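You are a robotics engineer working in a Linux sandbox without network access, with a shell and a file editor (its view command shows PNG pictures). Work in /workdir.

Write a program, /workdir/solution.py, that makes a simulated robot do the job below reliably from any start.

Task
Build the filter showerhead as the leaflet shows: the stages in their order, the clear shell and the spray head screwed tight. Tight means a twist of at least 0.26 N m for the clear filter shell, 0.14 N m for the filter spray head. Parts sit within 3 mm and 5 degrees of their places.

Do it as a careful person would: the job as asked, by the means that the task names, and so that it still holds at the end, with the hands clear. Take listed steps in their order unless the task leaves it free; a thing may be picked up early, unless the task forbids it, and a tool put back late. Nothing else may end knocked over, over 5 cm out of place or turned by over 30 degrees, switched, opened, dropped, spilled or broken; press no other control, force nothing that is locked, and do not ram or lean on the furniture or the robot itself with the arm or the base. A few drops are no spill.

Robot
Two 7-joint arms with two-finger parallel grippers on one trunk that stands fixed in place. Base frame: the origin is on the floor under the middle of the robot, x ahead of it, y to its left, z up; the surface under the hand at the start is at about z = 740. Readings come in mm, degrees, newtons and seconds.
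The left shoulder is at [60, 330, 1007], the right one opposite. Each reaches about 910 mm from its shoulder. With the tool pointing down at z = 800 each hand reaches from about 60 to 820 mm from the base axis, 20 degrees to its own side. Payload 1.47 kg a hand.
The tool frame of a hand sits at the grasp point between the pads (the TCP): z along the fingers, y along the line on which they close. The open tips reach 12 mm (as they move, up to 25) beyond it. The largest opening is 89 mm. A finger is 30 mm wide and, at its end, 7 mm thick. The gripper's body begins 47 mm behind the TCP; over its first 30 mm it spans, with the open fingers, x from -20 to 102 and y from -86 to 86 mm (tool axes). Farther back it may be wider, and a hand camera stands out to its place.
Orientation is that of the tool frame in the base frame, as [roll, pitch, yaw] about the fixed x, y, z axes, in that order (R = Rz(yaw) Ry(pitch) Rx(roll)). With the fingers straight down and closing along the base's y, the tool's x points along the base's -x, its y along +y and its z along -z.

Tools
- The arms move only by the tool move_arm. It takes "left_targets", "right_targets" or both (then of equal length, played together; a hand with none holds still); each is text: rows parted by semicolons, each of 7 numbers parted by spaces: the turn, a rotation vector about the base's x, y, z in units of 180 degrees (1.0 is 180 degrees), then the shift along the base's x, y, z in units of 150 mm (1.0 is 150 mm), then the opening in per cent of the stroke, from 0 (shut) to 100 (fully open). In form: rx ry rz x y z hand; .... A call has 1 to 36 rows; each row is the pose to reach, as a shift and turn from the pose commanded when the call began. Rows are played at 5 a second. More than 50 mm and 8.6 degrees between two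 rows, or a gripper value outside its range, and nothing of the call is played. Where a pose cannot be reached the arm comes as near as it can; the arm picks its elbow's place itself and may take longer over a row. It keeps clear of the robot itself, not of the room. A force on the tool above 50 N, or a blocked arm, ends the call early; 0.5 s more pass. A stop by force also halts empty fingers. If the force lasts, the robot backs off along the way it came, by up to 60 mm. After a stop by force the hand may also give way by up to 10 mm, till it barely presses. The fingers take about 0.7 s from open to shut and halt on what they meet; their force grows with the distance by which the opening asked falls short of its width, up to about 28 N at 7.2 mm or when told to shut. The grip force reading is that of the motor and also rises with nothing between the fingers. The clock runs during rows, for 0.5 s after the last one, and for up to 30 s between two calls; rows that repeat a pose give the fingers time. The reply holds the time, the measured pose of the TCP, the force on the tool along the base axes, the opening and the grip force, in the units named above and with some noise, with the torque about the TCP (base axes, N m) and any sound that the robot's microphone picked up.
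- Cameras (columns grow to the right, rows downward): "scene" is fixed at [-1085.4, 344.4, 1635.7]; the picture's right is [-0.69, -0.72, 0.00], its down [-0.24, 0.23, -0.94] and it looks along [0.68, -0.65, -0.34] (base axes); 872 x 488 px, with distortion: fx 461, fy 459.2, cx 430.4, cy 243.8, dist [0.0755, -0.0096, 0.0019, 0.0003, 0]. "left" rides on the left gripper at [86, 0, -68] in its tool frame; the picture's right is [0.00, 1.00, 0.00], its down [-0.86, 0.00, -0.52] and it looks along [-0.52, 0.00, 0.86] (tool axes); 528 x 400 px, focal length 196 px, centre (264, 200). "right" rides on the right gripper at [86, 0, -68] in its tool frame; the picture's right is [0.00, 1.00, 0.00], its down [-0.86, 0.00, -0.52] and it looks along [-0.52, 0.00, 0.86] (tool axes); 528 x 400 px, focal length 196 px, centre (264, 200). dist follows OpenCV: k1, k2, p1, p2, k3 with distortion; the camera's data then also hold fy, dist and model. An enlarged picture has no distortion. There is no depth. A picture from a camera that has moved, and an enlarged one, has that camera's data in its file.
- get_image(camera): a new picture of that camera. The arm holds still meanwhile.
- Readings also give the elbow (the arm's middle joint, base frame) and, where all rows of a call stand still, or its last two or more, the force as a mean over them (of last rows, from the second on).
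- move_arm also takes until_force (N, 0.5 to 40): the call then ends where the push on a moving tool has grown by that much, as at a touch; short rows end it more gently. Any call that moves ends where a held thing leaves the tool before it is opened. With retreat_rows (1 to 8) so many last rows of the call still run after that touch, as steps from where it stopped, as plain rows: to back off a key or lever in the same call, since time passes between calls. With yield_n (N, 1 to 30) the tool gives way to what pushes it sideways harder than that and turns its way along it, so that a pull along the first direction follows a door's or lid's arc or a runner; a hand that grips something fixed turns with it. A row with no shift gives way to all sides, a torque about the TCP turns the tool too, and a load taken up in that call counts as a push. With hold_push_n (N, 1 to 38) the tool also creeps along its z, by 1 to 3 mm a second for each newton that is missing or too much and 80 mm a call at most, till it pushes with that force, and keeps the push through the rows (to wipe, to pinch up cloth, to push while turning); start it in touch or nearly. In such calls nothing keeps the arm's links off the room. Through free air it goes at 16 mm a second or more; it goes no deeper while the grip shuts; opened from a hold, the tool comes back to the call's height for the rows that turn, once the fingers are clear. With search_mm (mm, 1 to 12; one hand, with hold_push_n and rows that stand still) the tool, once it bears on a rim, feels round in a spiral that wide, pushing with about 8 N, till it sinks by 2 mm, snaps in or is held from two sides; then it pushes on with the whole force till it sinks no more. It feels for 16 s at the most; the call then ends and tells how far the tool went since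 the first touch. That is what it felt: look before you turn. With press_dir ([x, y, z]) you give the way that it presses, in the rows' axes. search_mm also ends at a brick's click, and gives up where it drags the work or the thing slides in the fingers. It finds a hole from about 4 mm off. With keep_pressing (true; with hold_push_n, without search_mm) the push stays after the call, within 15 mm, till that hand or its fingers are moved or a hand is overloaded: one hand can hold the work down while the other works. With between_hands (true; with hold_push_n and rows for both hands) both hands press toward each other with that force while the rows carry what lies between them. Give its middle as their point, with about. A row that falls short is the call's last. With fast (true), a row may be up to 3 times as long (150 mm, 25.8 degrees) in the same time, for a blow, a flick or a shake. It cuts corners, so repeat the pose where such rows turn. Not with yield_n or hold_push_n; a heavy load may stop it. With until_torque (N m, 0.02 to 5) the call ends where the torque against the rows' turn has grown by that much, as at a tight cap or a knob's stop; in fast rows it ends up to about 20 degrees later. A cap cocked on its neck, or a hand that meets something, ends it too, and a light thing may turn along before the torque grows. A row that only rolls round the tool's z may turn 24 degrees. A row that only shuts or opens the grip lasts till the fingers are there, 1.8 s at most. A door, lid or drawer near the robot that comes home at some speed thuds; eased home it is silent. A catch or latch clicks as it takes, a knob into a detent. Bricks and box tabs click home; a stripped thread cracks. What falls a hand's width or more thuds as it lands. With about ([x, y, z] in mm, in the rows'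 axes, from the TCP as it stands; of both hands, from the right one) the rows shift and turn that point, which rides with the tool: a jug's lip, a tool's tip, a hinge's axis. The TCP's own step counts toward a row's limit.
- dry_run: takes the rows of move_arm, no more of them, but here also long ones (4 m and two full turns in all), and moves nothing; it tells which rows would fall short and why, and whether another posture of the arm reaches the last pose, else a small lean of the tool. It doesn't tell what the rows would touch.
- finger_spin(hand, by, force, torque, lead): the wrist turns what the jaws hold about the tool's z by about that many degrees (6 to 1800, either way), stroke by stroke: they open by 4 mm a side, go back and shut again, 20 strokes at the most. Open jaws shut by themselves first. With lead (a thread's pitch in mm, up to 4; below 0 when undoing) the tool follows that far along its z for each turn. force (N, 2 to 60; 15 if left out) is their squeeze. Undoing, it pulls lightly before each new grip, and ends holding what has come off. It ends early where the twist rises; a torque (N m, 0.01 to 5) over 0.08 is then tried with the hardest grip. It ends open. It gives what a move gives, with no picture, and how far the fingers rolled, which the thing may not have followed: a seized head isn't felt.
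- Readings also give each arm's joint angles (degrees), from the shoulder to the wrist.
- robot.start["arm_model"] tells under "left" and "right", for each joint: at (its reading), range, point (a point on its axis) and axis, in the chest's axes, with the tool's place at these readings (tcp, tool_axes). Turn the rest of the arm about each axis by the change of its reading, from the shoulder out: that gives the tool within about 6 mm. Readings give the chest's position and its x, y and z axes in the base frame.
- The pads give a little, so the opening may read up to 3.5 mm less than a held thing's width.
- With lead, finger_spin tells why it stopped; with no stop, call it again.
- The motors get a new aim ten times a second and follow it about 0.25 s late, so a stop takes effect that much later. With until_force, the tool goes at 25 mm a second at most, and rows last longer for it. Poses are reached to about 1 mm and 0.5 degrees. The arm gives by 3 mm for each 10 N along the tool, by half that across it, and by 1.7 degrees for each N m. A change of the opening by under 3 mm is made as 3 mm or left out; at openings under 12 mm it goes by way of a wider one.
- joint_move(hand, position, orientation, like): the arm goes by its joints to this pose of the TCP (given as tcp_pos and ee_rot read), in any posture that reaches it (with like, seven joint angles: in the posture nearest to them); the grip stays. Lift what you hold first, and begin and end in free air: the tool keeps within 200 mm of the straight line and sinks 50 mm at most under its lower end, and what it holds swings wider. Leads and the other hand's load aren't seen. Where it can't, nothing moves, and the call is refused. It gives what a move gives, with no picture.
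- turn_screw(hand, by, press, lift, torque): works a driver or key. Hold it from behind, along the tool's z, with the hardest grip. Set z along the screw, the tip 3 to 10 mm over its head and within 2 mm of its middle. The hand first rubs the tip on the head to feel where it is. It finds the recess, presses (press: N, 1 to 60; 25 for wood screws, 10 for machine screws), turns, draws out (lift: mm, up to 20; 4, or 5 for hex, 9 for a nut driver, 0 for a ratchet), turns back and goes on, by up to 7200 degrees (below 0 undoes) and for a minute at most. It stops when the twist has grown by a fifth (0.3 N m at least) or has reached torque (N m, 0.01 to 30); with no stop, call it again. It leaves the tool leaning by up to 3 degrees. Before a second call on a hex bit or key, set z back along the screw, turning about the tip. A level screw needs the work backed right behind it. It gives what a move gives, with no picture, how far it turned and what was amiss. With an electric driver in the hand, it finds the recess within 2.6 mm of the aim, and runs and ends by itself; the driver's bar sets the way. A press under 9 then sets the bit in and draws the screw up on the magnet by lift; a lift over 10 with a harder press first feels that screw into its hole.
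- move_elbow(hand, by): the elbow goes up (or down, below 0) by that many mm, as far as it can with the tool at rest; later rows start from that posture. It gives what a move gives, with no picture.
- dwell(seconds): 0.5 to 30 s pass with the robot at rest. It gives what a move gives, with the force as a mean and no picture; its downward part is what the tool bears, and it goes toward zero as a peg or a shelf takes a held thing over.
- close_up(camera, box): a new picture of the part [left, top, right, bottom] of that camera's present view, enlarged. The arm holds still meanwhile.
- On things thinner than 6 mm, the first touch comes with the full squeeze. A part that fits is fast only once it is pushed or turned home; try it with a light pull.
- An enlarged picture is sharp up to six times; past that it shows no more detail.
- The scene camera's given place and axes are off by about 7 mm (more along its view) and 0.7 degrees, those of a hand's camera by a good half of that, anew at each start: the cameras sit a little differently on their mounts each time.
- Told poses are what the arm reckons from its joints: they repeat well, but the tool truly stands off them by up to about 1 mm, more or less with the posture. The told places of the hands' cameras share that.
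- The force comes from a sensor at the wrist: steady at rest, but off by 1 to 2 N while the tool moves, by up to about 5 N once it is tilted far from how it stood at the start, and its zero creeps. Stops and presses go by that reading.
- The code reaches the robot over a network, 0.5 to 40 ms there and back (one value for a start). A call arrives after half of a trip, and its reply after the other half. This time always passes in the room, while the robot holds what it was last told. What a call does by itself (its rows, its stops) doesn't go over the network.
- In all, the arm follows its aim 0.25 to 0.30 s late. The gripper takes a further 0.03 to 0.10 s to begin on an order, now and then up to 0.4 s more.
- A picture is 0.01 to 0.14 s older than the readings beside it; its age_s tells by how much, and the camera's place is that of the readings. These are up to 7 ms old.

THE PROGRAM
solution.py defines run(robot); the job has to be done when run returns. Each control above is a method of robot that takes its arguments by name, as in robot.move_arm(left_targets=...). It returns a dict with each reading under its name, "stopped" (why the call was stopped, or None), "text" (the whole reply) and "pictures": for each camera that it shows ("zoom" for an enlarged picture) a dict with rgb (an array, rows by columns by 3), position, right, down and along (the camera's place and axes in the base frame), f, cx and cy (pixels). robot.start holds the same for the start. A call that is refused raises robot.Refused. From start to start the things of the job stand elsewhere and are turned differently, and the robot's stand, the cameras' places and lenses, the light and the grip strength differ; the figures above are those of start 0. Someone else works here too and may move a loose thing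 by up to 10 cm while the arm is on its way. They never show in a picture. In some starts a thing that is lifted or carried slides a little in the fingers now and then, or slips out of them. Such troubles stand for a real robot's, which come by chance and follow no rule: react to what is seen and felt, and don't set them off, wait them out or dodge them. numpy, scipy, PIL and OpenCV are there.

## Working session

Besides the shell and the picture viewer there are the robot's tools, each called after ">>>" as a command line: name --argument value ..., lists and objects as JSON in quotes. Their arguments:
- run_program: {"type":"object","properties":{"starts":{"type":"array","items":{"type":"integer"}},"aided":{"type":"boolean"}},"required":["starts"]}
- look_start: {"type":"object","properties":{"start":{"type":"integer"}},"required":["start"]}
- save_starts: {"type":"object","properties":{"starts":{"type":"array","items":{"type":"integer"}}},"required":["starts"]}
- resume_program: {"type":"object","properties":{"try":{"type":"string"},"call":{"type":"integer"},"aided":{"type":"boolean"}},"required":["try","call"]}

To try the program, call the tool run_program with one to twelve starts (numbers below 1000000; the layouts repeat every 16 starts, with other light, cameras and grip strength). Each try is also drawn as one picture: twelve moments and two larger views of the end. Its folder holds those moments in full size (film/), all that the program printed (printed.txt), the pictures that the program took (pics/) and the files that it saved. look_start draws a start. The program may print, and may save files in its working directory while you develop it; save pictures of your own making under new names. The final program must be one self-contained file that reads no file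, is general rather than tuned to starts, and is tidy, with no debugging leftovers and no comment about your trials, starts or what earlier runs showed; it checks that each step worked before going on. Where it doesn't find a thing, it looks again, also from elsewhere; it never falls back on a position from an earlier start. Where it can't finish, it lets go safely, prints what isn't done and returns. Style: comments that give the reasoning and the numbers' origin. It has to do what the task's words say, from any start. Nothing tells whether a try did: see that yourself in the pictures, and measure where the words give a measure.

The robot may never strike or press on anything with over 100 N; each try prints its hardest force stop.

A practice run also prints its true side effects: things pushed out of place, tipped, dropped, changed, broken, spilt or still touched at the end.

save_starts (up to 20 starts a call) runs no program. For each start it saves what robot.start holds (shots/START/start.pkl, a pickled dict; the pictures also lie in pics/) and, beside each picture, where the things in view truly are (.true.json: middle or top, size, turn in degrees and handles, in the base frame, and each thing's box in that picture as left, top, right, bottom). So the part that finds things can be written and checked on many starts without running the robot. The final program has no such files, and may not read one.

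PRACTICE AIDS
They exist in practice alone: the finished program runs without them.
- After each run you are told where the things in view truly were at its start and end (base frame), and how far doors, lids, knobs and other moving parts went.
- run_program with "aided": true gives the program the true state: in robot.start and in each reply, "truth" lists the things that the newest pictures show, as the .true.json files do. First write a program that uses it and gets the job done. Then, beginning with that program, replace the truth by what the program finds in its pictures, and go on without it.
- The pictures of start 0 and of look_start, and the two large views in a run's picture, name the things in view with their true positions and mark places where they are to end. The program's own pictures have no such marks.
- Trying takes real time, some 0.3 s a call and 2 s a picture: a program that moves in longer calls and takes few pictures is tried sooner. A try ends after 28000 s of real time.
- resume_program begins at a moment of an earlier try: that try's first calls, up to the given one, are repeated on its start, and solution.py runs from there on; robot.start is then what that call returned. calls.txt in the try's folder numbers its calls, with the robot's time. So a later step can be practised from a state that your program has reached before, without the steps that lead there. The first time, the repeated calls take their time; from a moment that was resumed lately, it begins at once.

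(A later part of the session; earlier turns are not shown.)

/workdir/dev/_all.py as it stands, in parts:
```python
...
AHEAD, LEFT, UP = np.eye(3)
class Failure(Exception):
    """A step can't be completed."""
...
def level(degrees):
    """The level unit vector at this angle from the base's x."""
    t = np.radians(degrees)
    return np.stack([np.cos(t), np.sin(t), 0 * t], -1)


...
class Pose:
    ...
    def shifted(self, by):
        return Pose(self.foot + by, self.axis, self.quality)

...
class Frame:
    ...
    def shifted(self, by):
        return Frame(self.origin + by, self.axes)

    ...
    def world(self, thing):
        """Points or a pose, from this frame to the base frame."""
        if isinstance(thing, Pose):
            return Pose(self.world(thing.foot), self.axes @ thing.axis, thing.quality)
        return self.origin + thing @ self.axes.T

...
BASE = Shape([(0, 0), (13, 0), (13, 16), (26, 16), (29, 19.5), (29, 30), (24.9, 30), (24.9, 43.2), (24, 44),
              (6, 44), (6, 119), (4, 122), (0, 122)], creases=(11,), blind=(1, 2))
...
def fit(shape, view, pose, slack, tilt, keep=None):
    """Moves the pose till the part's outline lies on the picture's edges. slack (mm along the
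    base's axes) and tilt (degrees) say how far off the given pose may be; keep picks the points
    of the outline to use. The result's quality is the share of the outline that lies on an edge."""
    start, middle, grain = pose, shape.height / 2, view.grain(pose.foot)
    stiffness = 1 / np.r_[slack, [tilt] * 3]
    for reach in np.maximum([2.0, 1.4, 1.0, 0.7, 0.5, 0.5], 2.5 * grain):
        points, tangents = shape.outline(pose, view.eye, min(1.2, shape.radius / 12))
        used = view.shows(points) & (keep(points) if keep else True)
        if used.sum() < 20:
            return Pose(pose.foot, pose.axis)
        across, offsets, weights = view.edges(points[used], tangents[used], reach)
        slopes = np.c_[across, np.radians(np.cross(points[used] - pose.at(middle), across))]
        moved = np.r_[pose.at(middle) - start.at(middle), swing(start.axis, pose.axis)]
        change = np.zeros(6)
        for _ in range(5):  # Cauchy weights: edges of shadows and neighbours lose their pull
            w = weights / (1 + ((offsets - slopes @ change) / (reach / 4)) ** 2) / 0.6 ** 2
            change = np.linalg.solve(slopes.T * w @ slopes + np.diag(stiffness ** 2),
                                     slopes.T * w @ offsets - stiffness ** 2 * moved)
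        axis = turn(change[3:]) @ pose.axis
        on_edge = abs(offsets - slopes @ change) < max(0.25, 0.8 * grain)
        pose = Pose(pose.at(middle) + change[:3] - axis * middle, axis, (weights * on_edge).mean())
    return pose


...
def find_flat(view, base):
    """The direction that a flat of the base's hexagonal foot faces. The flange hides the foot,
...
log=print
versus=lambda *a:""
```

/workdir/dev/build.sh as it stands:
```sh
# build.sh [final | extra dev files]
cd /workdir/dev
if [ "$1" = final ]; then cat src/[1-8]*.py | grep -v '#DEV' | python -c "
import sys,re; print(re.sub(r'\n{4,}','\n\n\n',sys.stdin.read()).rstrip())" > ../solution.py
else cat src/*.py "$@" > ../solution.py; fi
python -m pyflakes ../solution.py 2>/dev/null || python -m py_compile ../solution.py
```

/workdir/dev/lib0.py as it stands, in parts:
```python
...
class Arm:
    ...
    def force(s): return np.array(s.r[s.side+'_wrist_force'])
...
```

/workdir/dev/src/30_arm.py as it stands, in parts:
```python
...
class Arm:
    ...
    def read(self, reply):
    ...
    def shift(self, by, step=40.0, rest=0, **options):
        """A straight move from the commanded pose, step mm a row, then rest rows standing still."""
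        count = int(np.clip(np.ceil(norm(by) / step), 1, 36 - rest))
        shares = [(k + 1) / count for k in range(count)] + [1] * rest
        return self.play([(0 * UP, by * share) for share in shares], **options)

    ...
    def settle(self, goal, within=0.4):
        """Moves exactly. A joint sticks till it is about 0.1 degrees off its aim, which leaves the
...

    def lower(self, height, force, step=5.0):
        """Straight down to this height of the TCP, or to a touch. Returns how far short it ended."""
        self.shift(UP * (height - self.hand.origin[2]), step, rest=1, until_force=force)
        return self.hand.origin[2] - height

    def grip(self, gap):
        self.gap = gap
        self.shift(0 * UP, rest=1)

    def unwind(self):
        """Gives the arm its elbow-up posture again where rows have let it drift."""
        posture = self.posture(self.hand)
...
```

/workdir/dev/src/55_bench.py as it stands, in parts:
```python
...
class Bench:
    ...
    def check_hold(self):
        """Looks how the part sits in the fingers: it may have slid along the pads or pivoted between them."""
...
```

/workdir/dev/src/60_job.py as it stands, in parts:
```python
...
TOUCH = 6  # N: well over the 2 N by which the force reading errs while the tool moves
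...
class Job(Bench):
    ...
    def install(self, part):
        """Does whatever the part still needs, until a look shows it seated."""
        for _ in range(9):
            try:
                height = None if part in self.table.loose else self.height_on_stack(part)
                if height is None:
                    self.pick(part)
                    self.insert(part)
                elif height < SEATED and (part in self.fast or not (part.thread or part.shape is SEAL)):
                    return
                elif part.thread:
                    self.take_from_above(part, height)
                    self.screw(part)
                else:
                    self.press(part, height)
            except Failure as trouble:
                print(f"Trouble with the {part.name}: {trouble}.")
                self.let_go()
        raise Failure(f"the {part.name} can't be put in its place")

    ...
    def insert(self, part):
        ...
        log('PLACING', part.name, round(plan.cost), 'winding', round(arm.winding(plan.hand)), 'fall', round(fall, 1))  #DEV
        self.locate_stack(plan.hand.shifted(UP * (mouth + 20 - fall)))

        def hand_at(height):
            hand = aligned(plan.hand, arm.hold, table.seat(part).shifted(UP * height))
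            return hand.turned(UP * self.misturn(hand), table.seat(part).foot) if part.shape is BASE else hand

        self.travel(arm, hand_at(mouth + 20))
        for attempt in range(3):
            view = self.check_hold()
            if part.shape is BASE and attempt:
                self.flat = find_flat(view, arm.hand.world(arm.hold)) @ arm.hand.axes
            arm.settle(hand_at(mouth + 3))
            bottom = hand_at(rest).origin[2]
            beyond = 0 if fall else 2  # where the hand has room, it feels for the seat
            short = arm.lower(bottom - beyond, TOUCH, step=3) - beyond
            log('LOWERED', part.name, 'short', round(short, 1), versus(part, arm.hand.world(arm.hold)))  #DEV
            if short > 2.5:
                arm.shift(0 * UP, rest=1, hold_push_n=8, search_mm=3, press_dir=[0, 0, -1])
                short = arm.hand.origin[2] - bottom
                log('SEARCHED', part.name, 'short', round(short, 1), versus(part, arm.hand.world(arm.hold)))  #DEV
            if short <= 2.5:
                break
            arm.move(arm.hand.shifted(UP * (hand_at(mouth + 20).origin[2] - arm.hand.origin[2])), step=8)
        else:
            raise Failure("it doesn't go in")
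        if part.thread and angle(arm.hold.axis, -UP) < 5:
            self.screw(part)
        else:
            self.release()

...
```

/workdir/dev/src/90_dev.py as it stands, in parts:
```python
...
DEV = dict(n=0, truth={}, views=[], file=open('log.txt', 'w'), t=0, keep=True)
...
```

```bash
cd /workdir/runs/038_start6; sed -n '/PLAN/,$p' log.txt | grep -v picture | sed 's/ q\[.*\]//' | cut -c1-330 | head -70; grep still log.txt | head -30 | tr '\n' ' '; grep -E "STACK|PRESSED" log.txt
```

```text
#68 PLAN base right 23 hold 0 winding 90 gap 30
#69       move<travel<pick r t98.6 p[340.2   6.8 917.6] w90 tilt0 F[-0.3 -0.2  0.3] T[ 0.01 -0.05  0.01] op29.6 g0.1
#70       move<travel<pick r t99.5 p[340.2   4.9 907.9] w90 tilt0 F[ 0.  -0.3  0.1] T[ 0.05 -0.01  0.01] op29.6 g0.0
#71 INSPECT base [340.2   5.9 748.2] ax[ 0. -0.  1.] q0.77 -> [340.    5.9 748.7] ax[-0.  0.  1.] q0.82 ERR[-0.1 -0.   0.7] true tilt 0 yaw -81.0
#72       move<settle<pick r t100.8 p[340.    5.7 899. ] w90 tilt0 F[-0.3 -0.2  0.4] T[ 0.03 -0.06  0.01] op29.6 g0.1
#73       shift<lower<pick r t104.2 p[339.4   6.5 838.5] w90 tilt0 F[-0.2 -0.2  0.6] T[ 0.03 -0.03  0.01] op29.6 g0.1
#74 THERE [ 0.08  0.15 -0.25] [340.1   6.1 748.5] ax[-0.    0.01  1.  ] q0.89 ERR[-0.2  0.4  0.5] true tilt 0 yaw -81.0
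#75       shift<grip<pick r t105.4 p[339.5   6.6 838.7] w90 tilt0 F[-0.1 -0.2  0.6] T[ 0.04 -0.02  0.01] op12.0 g27.7
#76       shift<pick r t106.8 p[339.4   6.6 859. ] w90 tilt0 F[-0.4 -0.3 -1.5] T[ 0.03 -0.06  0.  ] op12.0 g27.8
#76 PLACING base 11 winding 99 fall 0.0
#77       move<travel<vantage<locate_stack r t108.7 p[469.4 -80.3 884. ] w99 tilt1 F[-0.4 -0.3 -1.3] T[ 0.03 -0.07  0.01] op12.0 g28.1
#78       move<travel<vantage<locate_stack r t109.7 p[469.8 -80.1 874.5] w100 tilt0 F[-0.2 -0.4 -1.3] T[ 0.05 -0.04  0.01] op12.0 g28.3
#79 LOCATE socket [469.25 -40.07 764.25] [469.09 -39.46 764.82]
#80       move<travel<insert r t110.9 p[468.8 -39.  874.6] w99 tilt1 F[-0.1 -0.3 -1.3] T[ 0.04 -0.04  0.01] op12.0 g28.1
#81 HOLD base [468.8 -38.7 784.4] ax[-0. -0.  1.] q0.89 -> [469.1 -38.9 784.6] ax[-0.  0.  1.] q0.84 ERR[0.  1.1 0.6] true tilt 1 yaw -90.0 | [469.1 -38.9 784.6] ax[-0.  0.  1.] q0.84 [469.1 -38.9 784.7] ax[-0.  0.  1.] q0.85 [469.1 -39.  784.7] ax[-0.  0.  1.] q0.84 [469.1 -38.9 784.6] ax[-0.  0.  1.] q0.84
#82       move<settle<insert r t112.6 p[469.3 -40.4 857.8] w100 tilt1 F[ 0.  -0.2 -1.6] T[ 0.03 -0.01  0.  ] op12.0 g27.8
#83       settle<insert r t114.0 p[468.9 -39.2 857.5] w100 tilt1 F[ 0.2 -0.6 -1.6] T[0.09 0.02 0.01] op12.0 g27.5
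#84       shift<lower<insert r t115.3 p[468.9 -39.2 852.9] w100 tilt1 F[-0.3 -0.6 -1.3] T[ 0.04 -0.04  0.01] op11.6 g27.8 stopped in row 4 (right hand): the force on the tool changed by as much as was asked; the commanded pose now lies on the row's line, as far along as the tool got
#84 LOWERED base short 14.6 ERR[0.1 0.9 0.9] true tilt 0 yaw -90.0
#85       shift<insert r t133.3 p[465.8 -38.7 838.4] w102 tilt2 F[ 8.4 -2.6  6.8] T[-0.11 -0.49  0.04] op11.6 g27.9
#85 SEARCHED base short 0.1 ERR[-0.2  1.4 -0.6] true tilt 2 yaw -90.0
#86       shift<grip<release<insert r t134.8 p[466.  -38.9 838.4] w102 tilt2 F[-0.2 -0.5  0.4] T[ 0.06 -0.05  0.01] op20.0 g0.0
#87       shift<release<insert r t137.0 p[458.6 -37.2 894.3] w101 tilt1 F[-0.2 -0.5  0.2] T[ 0.05 -0.04  0.01] op20.0 g0.1
#88       move<travel<vantage<height_on_stack r t138.5 p[468.9  32.7 933.8] w90 tilt15 F[ 0.  -0.1  0.2] T[ 0.01 -0.01  0.  ] op20.0 g0.0
#89 STACK base [-1.17  0.01  1.78] [467.9 -39.5 750. ] ax[-0.01 -0.    1.  ] q0.44 ERR[ 2.4 -0.5  1. ] true tilt 4 yaw -90.0
#90       move<travel<vantage<height_on_stack r t141.9 p[401.1 -15.7 933. ] w20 tilt15 F[ 0.  -0.2  0.2] T[0.03 0.01 0.01] op20.0 g0.0
#91 STACK base [-1.53  0.7   2.45] [467.6 -38.8 750.7] ax[-0.01 -0.01  1.  ] q0.71 ERR[ 2.  -0.5  1.7] true tilt 4 yaw -90.0
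#92       move<travel<press r t144.8 p[471.9 -40.  917.6] w15 tilt40 F[-0.3 -0.5  0.2] T[ 0.04 -0.06 -0.04] op52.0 g0.0
#93       circle<press r t145.6 p[471.7 -39.8 917.6] w15 tilt40 F[-0.1 -0.5  0.4] T[ 0.04 -0.05 -0.04] op52.0 g0.1
#94       move<settle<press r t146.6 p[470.9 -40.5 917.6] w15 tilt40 F[ 0.1 -0.1  0.4] T[ 0.   -0.04  0.  ] op52.0 g0.1
#95       settle<press r t147.9 p[471.2 -39.5 918. ] w15 tilt40 F[-0.3 -0.3  0.3] T[ 0.01 -0.08 -0.03] op52.0 g0.1
#96       settle<press r t149.3 p[470.6 -40.1 918.2] w15 tilt40 F[ 0.2 -0.6  0. ] T[ 0.06  0.01 -0.03] op52.0 g0.0
#97       shift<lower<press r t151.4 p[470.9 -40.  898. ] w15 tilt40 F[ 0.1 -0.7  0. ] T[ 0.07  0.   -0.05] op52.0 g0.1
#98       move<press r t152.6 p[470.7 -39.7 917.5] w15 tilt40 F[ 0.1 -0.2  0.2] T[ 0.01 -0.02 -0.01] op52.0 g0.1
#99       circle<press r t155.6 p[469.3 -41.3 918. ] w105 tilt40 F[-0.1 -0.7 -0.2] T[ 0.08 -0.03  0.02] op52.0 g0.1
#100       move<settle<press r t156.5 p[468.6 -41.5 918.1] w105 tilt40 F[ 0.  -0.5 -0.4] T[ 0.1  -0.03  0.03] op52.0 g0.1
#101       shift<lower<press r t158.7 p[469.1 -41.9 898.1] w105 tilt40 F[ 0.1 -0.3  0. ] T[0.04 0.01 0.03] op52.0 g0.0
#102       move<press r t159.9 p[467.8 -41.5 917.1] w105 tilt40 F[ 0.1 -0.3 -0.4] T[ 0.06 -0.01  0.04] op52.0 g0.1
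#103       circle<press r t162.8 p[472.1 -40.8 917. ] w15 tilt40 F[ 0.2 -0.1  0.2] T[ 0.   -0.03  0.01] op52.0 g0.0
#104       move<settle<press r t163.8 p[470.3 -40.3 918.1] w15 tilt40 F[ 0.1 -0.5  0.3] T[ 0.05 -0.03 -0.03] op52.0 g0.1
#105       settle<press r t165.2 p[471.  -39.8 917.3] w15 tilt40 F[-0.2 -0.4  0.1] T[ 0.04 -0.03 -0.03] op52.0 g0.1
#106       shift<lower<press r t167.7 p[471.  -39.8 891.7] w15 tilt40 F[-0.2 -0.3  0.2] T[ 0.03 -0.04 -0.01] op52.0 g0.0
#107       move<press r t169.1 p[471.  -40.1 917.4] w15 tilt40 F[ 0.3 -0.2  0. ] T[0.02 0.03 0.01] op52.0 g0.1
#108       circle<press r t172.1 p[467.9 -41.1 918.2] w105 tilt40 F[ 0.  -0.4  0.1] T[ 0.04 -0.01  0.03] op52.0 g0.1
#109       move<settle<press r t173.0 p[468.5 -41.8 917.7] w105 tilt40 F[-0.1 -0.4  0.2] T[ 0.04 -0.01  0.03] op52.0 g0.0
#110       shift<lower<press r t175.6 p[469.2 -41.6 891.1] w105 tilt40 F[ 0.1 -0.5 -0.2] T[0.08 0.   0.04] op52.0 g0.1
#111       move<press r t176.9 p[468.1 -41.9 917.9] w105 tilt40 F[ 0.  -0.5  0. ] T[ 0.07 -0.01  0.03] op52.0 g0.1
#111 PRESSED [ 0.41  0.51 -5.89 -6.49]
#112       move<travel<vantage<height_on_stack r t179.5 p[468.6  32.4 933.5] w90 tilt15 F[-0.2 -0.2  0.6] T[ 0.06 -0.04  0.02] op52.0 g0.1
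#113 STACK base [-1.12  0.02  2.  ] [468.  -39.4 750.3] ax[-0.01 -0.    1.  ] q0.43 ERR[ 2.2 -0.5  1.2] true tilt 4 yaw -90.0
#114       move<travel<vantage<height_on_stack r t182.8 p[401.3 -15.1 933. ] w20 tilt15 F[ 0.4 -0.1  0.2] T[0.02 0.04 0.01] op52.0 g0.0
#115 STACK base [-1.42  0.64  2.61] [467.7 -38.8 750.9] ax[-0.01 -0.01  1.  ] q0.71 ERR[ 2.  -0.5  1.9] true tilt 4 yaw -90.0
#116       move<travel<press r t185.8 p[471.4 -40.2 918. ] w15 tilt40 F[ 0.4 -0.6  0.1] T[ 0.08  0.03 -0.03] op52.0 g0.1
#117       circle<press r t186.6 p[471.2 -40.2 917.8] w15 tilt40 F[ 0.4 -0.7  0.2] T[ 0.07  0.02 -0.03] op52.0 g0.0
#118       move<settle<press r t187.6 p[471.2 -40.2 917.9] w15 tilt40 F[ 0.2 -0.7  0.1] T[ 0.08 -0.01 -0.04] op52.0 g0.0
#119       shift<lower<press r t189.7 p[471.2 -39.5 897.9] w15 tilt40 F[-0.3 -0.8  0.2] T[ 0.09 -0.06 -0.06] op52.0 g0.2
#120       move<press r t190.9 p[471.4 -40.4 918.8] w16 tilt40 F[-0.1 -0.5  0.2] T[ 0.06 -0.05 -0.03] op52.0 g0.1
#121       circle<press r t193.9 p[467.5 -41.4 918.7] w105 tilt40 F[-0.9 -0.1 -0.2] T[ 0.04 -0.1  -0.05] op52.0 g0.1
#122       move<settle<press r t194.8 p[469.  -41.7 917.8] w105 tilt40 F[ 0.1 -0.5 -0.3] T[ 0.09 -0.02  0.04] op52.0 g0.0
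#123       settle<press r t196.2 p[469.  -41.7 917.8] w105 tilt40 F[-0.6 -0.4  0.1] T[ 0.04 -0.08 -0.02] op52.0 g0.0
#124       shift<lower<press r t198.4 p[469.5 -41.6 897.4] w105 tilt40 F[ 0.1 -0.3  0.1] T[ 0.03 -0.01  0.04] op52.0 g0.1
#125       move<press r t199.7 p[467.9 -41.2 918. ] w105 tilt40 F[-0.2 -0.5 -0.1] T[ 0.08 -0.04  0.02] op52.0 g0.0
#126       circle<press r t202.7 p[471.1 -41.2 917.5] w15 tilt40 F[-0.2 -0.5  0.3] T[ 0.05 -0.07 -0.04] op52.0 g0.0
#127       move<settle<press r t203.7 p[470.7 -39.9 917.9] w15 tilt40 F[ 0.2 -0.5  0.2] T[ 0.05 -0.01 -0.02] op52.0 g0.1
#128       shift<lower<press r t206.2 p[471.  -39.5 891.6] w15 tilt40 F[ 0.  -0.2  0.2] T[ 0.01 -0.03  0.02] op52.0 g0.1
#129       move<press r t207.6 p[470.7 -39.9 917.4] w15 tilt40 F[ 0.  -0.4  0.2] T[ 0.05 -0.03 -0.02] op52.0 g0.2
#130       circle<press r t210.5 p[468.7 -41.  917.8] w105 tilt40 F[-0.3 -0.2  0.5] T[-0.01 -0.04  0.01] op52.0 g0.1
#131       move<settle<press r t211.5 p[469.  -42.1 917.7] w105 tilt40 F[-0.1 -0.4  0.2] T[ 0.03 -0.02  0.03] op52.0 g0.1
#132       settle<press r t212.9 p[468.6 -41.  917.7] w105 tilt40 F[-0.4 -0.4  0.2] T[ 0.04 -0.06  0.  ] op52.0 g0.1
#133       shift<lower<press r t215.4 p[469.  -41.3 891. ] w105 tilt40 F[ 0.1 -0.1  0.3] T[-0.01  0.    0.04] op52.0 g0.0
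#67    still spray head 0.95 0.0 #67    still lower screen 0.99 0.0 #67    still upper screen 0.97 0.0 #67    still shell 0.68 4.2 #67    still shell 0.81 1.2 #67    still base 0.68 1.8 #67    still seal 0.97 0.0 #67    still cotton stage 0.93 0.0 #67    still copper stage 0.92 0.0 #67    still carbon stage 0.86 1.3 #67    still mineral stage 0.97 0.0 #67    still restrictor 0.91 0.0 #89 STACK base [-1.17  0.01  1.78] [467.9 -39.5 750. ] ax[-0.01 -0.    1.  ] q0.44 ERR[ 2.4 -0.5  1. ] true tilt 4 yaw -90.0
#91 STACK base [-1.53  0.7   2.45] [467.6 -38.8 750.7] ax[-0.01 -0.01  1.  ] q0.71 ERR[ 2.  -0.5  1.7] true tilt 4 yaw -90.0
#111 PRESSED [ 0.41  0.51 -5.89 -6.49]
#113 STACK base [-1.12  0.02  2.  ] [468.  -39.4 750.3] ax[-0.01 -0.    1.  ] q0.43 ERR[ 2.2 -0.5  1.2] true tilt 4 yaw -90.0
#115 STACK base [-1.42  0.64  2.61] [467.7 -38.8 750.9] ax[-0.01 -0.01  1.  ] q0.71 ERR[ 2.  -0.5  1.9] true tilt 4 yaw -90.0
#134 PRESSED [ 0.31 -0.19 -5.99 -6.59]
#136 STACK base [-1.31 -0.14  2.02] [467.8 -39.6 750.3] ax[-0.01  0.    1.  ] q0.44 ERR[ 2.2 -0.5  1.3] true tilt 4 yaw -90.0
#138 STACK base [-1.81  0.71  2.5 ] [467.3 -38.8 750.8] ax[-0.01 -0.01  1.  ] q0.72 ERR[ 1.9 -0.6  1.7] true tilt 4 yaw -90.0
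#156 PRESSED [ 0.91  1.41 -5.69 -6.09]
#158 STACK base [-1.15 -0.07  1.93] [467.9 -39.5 750.2] ax[-0.01  0.    1.  ] q0.44 ERR[ 2.3 -0.5  1.2] true tilt 4 yaw -90.0
#160 STACK base [-1.72  0.79  2.37] [467.4 -38.7 750.6] ax[-0.01 -0.01  1.  ] q0.71 ERR[ 2.  -0.4  1.6] true tilt 4 yaw -90.0
#184 PRESSED [ 0.71  0.71 -6.29 -6.29]
#186 STACK base [-1.08  0.14  1.96] [468.  -39.3 750.2] ax[-0.01 -0.    1.  ] q0.43 ERR[ 2.2 -0.4  1.2] true tilt 4 yaw -90.0
#188 STACK base [-2.28  0.89  2.93] [466.8 -38.6 751.2] ax[-0.01 -0.01  1.  ] q0.70 ERR[ 1.3 -0.3  2.2] true tilt 4 yaw -90.0
#209 PRESSED [ 2.21  1.21 -6.79 -6.29]
#211 STACK base [-1.24  0.24  2.26] [467.8 -39.2 750.5] ax[-0.01 -0.    1.  ] q0.43 ERR[ 2.2 -0.4  1.5] true tilt 4 yaw -90.0
#213 STACK base [-1.66  0.83  2.69] [467.4 -38.6 750.9] ax[-0.01 -0.01  1.  ] q0.73 ERR[ 2.  -0.4  1.9] true tilt 4 yaw -90.0
#235 PRESSED [ 1.81  1.21 -6.29 -5.99]
#237 STACK base [-1.27  0.68  2.96] [467.8 -38.8 751.2] ax[-0.  0.  1.] q0.40 ERR[2.7 0.2 2.2] true tilt 4 yaw -90.0
#239 STACK base [-1.55  0.74  2.47] [467.5 -38.7 750.7] ax[-0.01 -0.01  1.  ] q0.71 ERR[ 2.  -0.4  1.7] true tilt 4 yaw -90.0
#259 PRESSED [ 2.31  0.91 -6.19 -6.69]
#261 STACK base [-1.18  0.11  2.04] [467.9 -39.4 750.3] ax[-0.01 -0.    1.  ] q0.43 ERR[ 2.1 -0.4  1.3] true tilt 4 yaw -90.0
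#263 STACK base [-1.57  0.61  2.58] [467.5 -38.9 750.8] ax[-0.01 -0.01  1.  ] q0.73 ERR[ 2.  -0.6  1.8] true tilt 4 yaw -90.0
#285 PRESSED [ 1.21  1.31 -6.59 -6.19]
```

View /workdir/runs/038_start6/film.png

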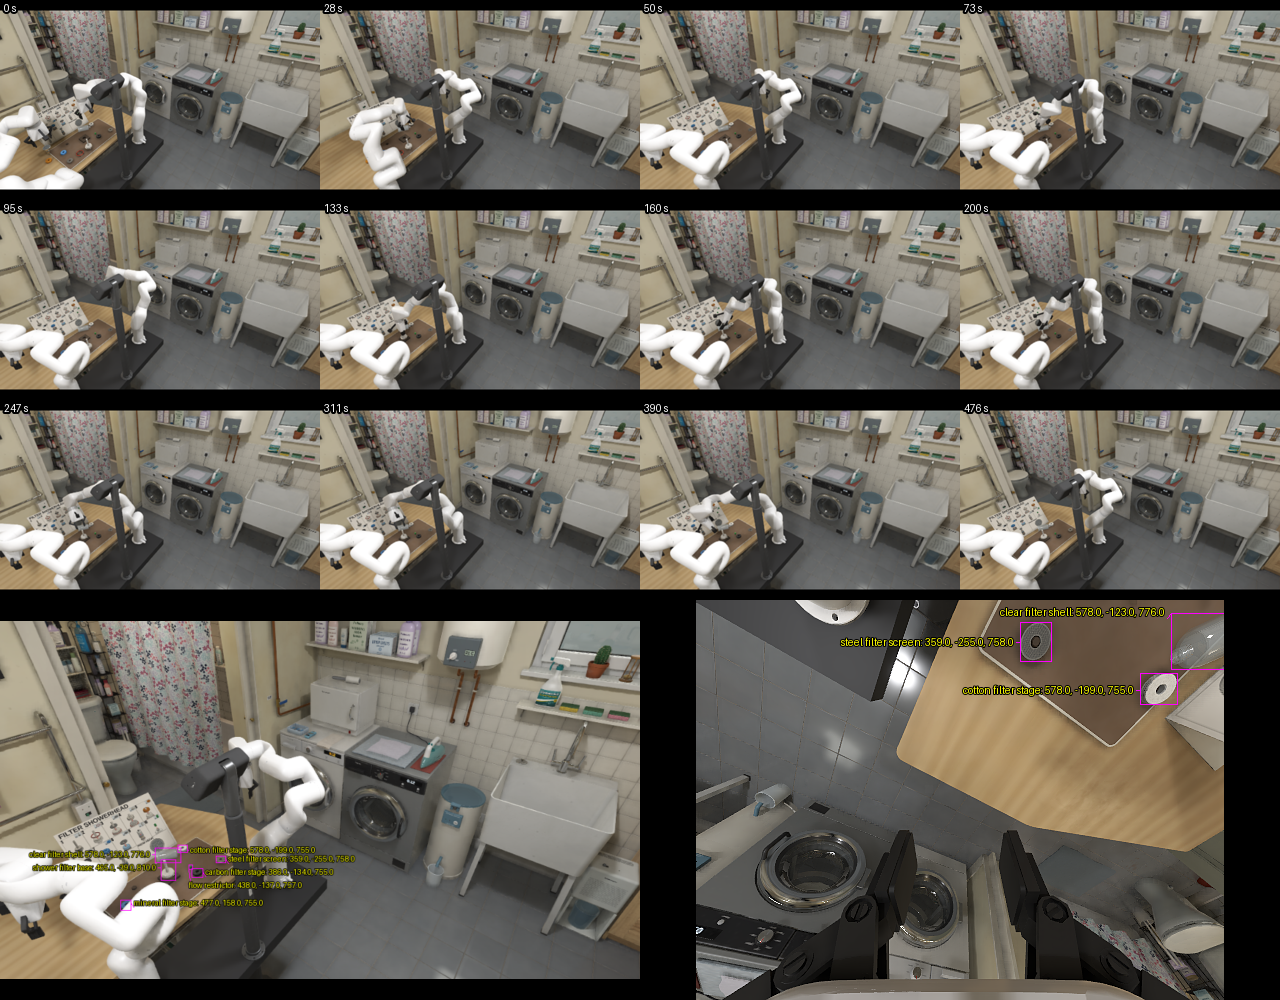

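```bash
cd /workdir/dev; python - <<'E'
s=open('src/60_job.py').read()
a=s.index("        for attempt in range(3):\n            view = self.check_hold()"); b=s.index("        else:\n            raise Failure(\"it doesn't go in\")")
s=s[:a]+'''        for attempt in range(10):
            view = self.check_hold()
            if part.shape is BASE and attempt > 2:
                self.flat = find_flat(view, arm.hand.world(arm.hold)) @ arm.hand.axes
            aside = level(137.5 * attempt) * 0.45 * np.sqrt(attempt)  # further tries spread evenly round the aim
            arm.settle(hand_at(mouth + 3).shifted(aside))
            beyond = 0 if fall else 2  # where the hand has room, it feels for the seat
            short = arm.lower(hand_at(rest - beyond).origin[2], TOUCH, step=3) - beyond
            log('LOWERED', part.name, 'short', round(short, 1), versus(part, arm.hand.world(arm.hold)))  #DEV
            if short <= 2.5:
                break
            arm.shift(UP * (hand_at(mouth + 10).origin[2] - arm.hand.origin[2]), step=8)
'''+s[b:]
s=s.replace("for _ in range(9):","for _ in range(5):")
open('src/60_job.py','w').write(s)
s=open('src/30_arm.py').read()
a=s.index("    def lower("); b=s.index("    def grip(")
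s=s[:a]+'''    def lower(self, height, force, step=5.0):
        """Straight down to this height of the TCP, or till something bears the hand; after a
        mere graze it goes on. Returns how far short it ended."""
        free = self.force[2]
        for _ in range(4):
            stopped = self.shift(UP * (height - self.hand.origin[2]), step, rest=1, until_force=force)
            if not stopped or self.force[2] - free > 0.7 * force:
                break
        return self.hand.origin[2] - height

'''+s[b:]
open('src/30_arm.py','w').write(s)
E
sh build.sh
cat > lg.sh <<'E'
# lg.sh run [from [to]] : the log's lines for these calls;  lg.sh run k : key lines
f=$(ls -d /workdir/runs/$(printf %03d $1)_start${S:-*})/log.txt
if [ "$2" = k ]; then grep -E '^#[0-9]+ [A-Z]' $f | sed 's/ |.*//' | cut -c1-${W:-200}
else awk -v a=$2 -v b=${3:-99999} '{n=substr($1,2)+0} n>=a && n<=b' $f | sed 's/ q\[[^]]*\]//; s/  */ /g; s/the force on the tool changed by as much as was asked.*/(force)/' | cut -c1-${W:-230}; fi
E
```

```text
(no output)
```

>>> run_program --starts '[6,1,9]' --aided true

```text
start 6: the program ran to its end; ended at 1029 s after 558 calls; force stops 0; side effects: none; picture: runs/039_start6/film.png
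truly, at the start (base frame, mm): shower filter base middle [340.0, 6.0, 809.0], turned -81.0 degrees; filter housing seal middle [359.0, 84.0, 757.0], turned -90.0 degrees; steel filter screen middle [359.0, 175.0, 758.0], turned -90.0 degrees; cotton filter stage middle [578.0, -199.0, 755.0], turned -50.0 degrees; copper filter stage middle [507.0, 267.0, 747.0], turned 11.0 degrees; carbon filter stage middle [386.0, -134.0, 755.0], turned 153.0 degrees; mineral filter stage middle [477.0, 158.0, 755.0], turned 78.0 degrees; steel filter screen middle [359.0, -255.0, 758.0], turned -90.0 degrees; flow restrictor middle [438.0, -137.0, 757.0], turned -26.0 degrees; clear filter shell middle [566.0, -114.0, 776.0], turned -123.0 degrees; filter spray head middle [586.0, 222.0, 780.0], turned -98.0 degrees; brown work board middle [444.0, -40.0, 752.0], turned -90.0 degrees; shower filter leaflet middle [749.0, -10.0, 873.0], turned -93.0 degrees
truly, at the end (base frame, mm): shower filter base middle [469.0, -40.0, 809.0], turned -93.0 degrees; filter housing seal middle [470.0, -41.0, 780.0], turned -94.0 degrees; steel filter screen middle [469.0, -41.0, 794.0], turned -93.0 degrees; cotton filter stage middle [469.0, -40.0, 803.0], turned -53.0 degrees; copper filter stage middle [469.0, -40.0, 817.0], turned 153.0 degrees; carbon filter stage middle [469.0, -40.0, 831.0], turned 110.0 degrees; mineral filter stage middle [469.0, -40.0, 845.0], turned 74.0 degrees; steel filter screen middle [469.0, -40.0, 854.0], turned -93.0 degrees; flow restrictor middle [469.0, -40.0, 895.0], turned 31.0 degrees; clear filter shell middle [469.0, -40.0, 837.0], turned 50.0 degrees; filter spray head middle [469.0, -40.0, 916.0], turned -101.0 degrees
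#384 The shell is tightened with 0.52 N m.
#554 The spray head is tightened with 0.30 N m.
#556 The showerhead is built.
558 calls 119 pictures 2178 s, cpu 90

start 1: the program ran to its end; ended at 2 s after 1 calls; force stops 0; side effects: none; picture: runs/039_start1/film.png
truly, at the start (base frame, mm): shower filter base middle [290.0, -61.0, 809.0], turned -109.0 degrees; filter housing seal middle [359.0, 134.0, 757.0], turned -90.0 degrees; steel filter screen middle [359.0, 225.0, 758.0], turned -90.0 degrees; cotton filter stage middle [530.0, -254.0, 755.0], turned -17.0 degrees; copper filter stage middle [560.0, 23.0, 755.0], turned 51.0 degrees; carbon filter stage middle [434.0, -77.0, 755.0], turned 95.0 degrees; mineral filter stage middle [415.0, 302.0, 747.0], turned -29.0 degrees; steel filter screen middle [359.0, -205.0, 758.0], turned -90.0 degrees; flow restrictor middle [298.0, 3.0, 757.0], turned -118.0 degrees; clear filter shell middle [523.0, -97.0, 776.0], turned -48.0 degrees; filter spray head middle [518.0, 167.0, 780.0], turned 16.0 degrees; brown work board middle [444.0, 10.0, 752.0], turned -90.0 degrees
truly, at the end (base frame, mm): shower filter base middle [290.0, -61.0, 809.0], turned -109.0 degrees; filter housing seal middle [359.0, 134.0, 757.0], turned -90.0 degrees; steel filter screen middle [359.0, 225.0, 758.0], turned -90.0 degrees; cotton filter stage middle [530.0, -254.0, 755.0], turned -17.0 degrees; copper filter stage middle [560.0, 23.0, 755.0], turned 51.0 degrees; carbon filter stage middle [434.0, -77.0, 755.0], turned 95.0 degrees; mineral filter stage middle [415.0, 302.0, 747.0], turned -29.0 degrees; steel filter screen middle [359.0, -205.0, 758.0], turned -90.0 degrees; flow restrictor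 middle [298.0, 3.0, 757.0], turned -118.0 degrees; clear filter shell middle [523.0, -97.0, 776.0], turned -48.0 degrees; filter spray head middle [518.0, 167.0, 780.0], turned 16.0 degrees; brown work board middle [444.0, 10.0, 752.0], turned -90.0 degrees
#1 Stopped: the arm didn't reach its aim. Not in place: all parts.
1 calls 0 pictures 2 s, cpu 1

start 9: the program ran to its end; ended at 334 s after 220 calls; force stops 0; side effects: sf base is still touched; sf seal is still touched; picture: runs/039_start9/film.png
truly, at the start (base frame, mm): shower filter base middle [392.0, 34.0, 809.0], turned 56.0 degrees; filter housing seal middle [436.0, 175.0, 757.0], turned -88.0 degrees; steel filter screen middle [433.0, 266.0, 758.0], turned -88.0 degrees; cotton filter stage middle [533.0, -188.0, 755.0], turned -29.0 degrees; copper filter stage middle [704.0, 344.0, 747.0], turned 119.0 degrees; carbon filter stage middle [479.0, -19.0, 755.0], turned -76.0 degrees; mineral filter stage middle [554.0, 353.0, 747.0], turned -99.0 degrees; steel filter screen middle [448.0, -164.0, 758.0], turned -88.0 degrees; flow restrictor middle [481.0, -68.0, 757.0], turned 71.0 degrees; clear filter shell middle [646.0, 4.0, 776.0], turned 120.0 degrees; filter spray head middle [654.0, 175.0, 780.0], turned -21.0 degrees; brown work board middle [526.0, 53.0, 752.0], turned -88.0 degrees
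truly, at the end (base frame, mm): shower filter base middle [333.0, 429.0, 1065.0], turned -100.0 degrees; filter housing seal middle [340.0, 443.0, 1043.0], turned 142.0 degrees; steel filter screen middle [433.0, 266.0, 758.0], turned -88.0 degrees; cotton filter stage middle [533.0, -188.0, 755.0], turned -29.0 degrees; copper filter stage middle [704.0, 344.0, 747.0], turned 119.0 degrees; carbon filter stage middle [479.0, -19.0, 755.0], turned -76.0 degrees; mineral filter stage middle [554.0, 353.0, 747.0], turned -99.0 degrees; steel filter screen middle [448.0, -164.0, 758.0], turned -88.0 degrees; flow restrictor middle [481.0, -68.0, 757.0], turned 71.0 degrees; clear filter shell middle [644.0, 3.0, 776.0], turned -176.0 degrees; filter spray head middle [654.0, 175.0, 780.0], turned -21.0 degrees
#140 Trouble with the seal: the arm was stopped on its way: stopped in row 3 (left hand): the held thing left the tool; the commanded pose is now the measured one.
#161 Trouble with the seal: the arm was stopped on its way: stopped in row 4 (left hand): the held thing left the tool; the commanded pose is now the measured one.
#187 Trouble with the seal: it isn't in sight.
#217 Trouble with the seal: it isn't in sight.
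#217 Stopped: the seal can't be put in its place. Not in place: seal, lower screen, cotton stage, copper stage, carbon stage, mineral stage, upper screen, shell, restrictor, spray head.
220 calls 83 pictures 485 s, cpu 60
```

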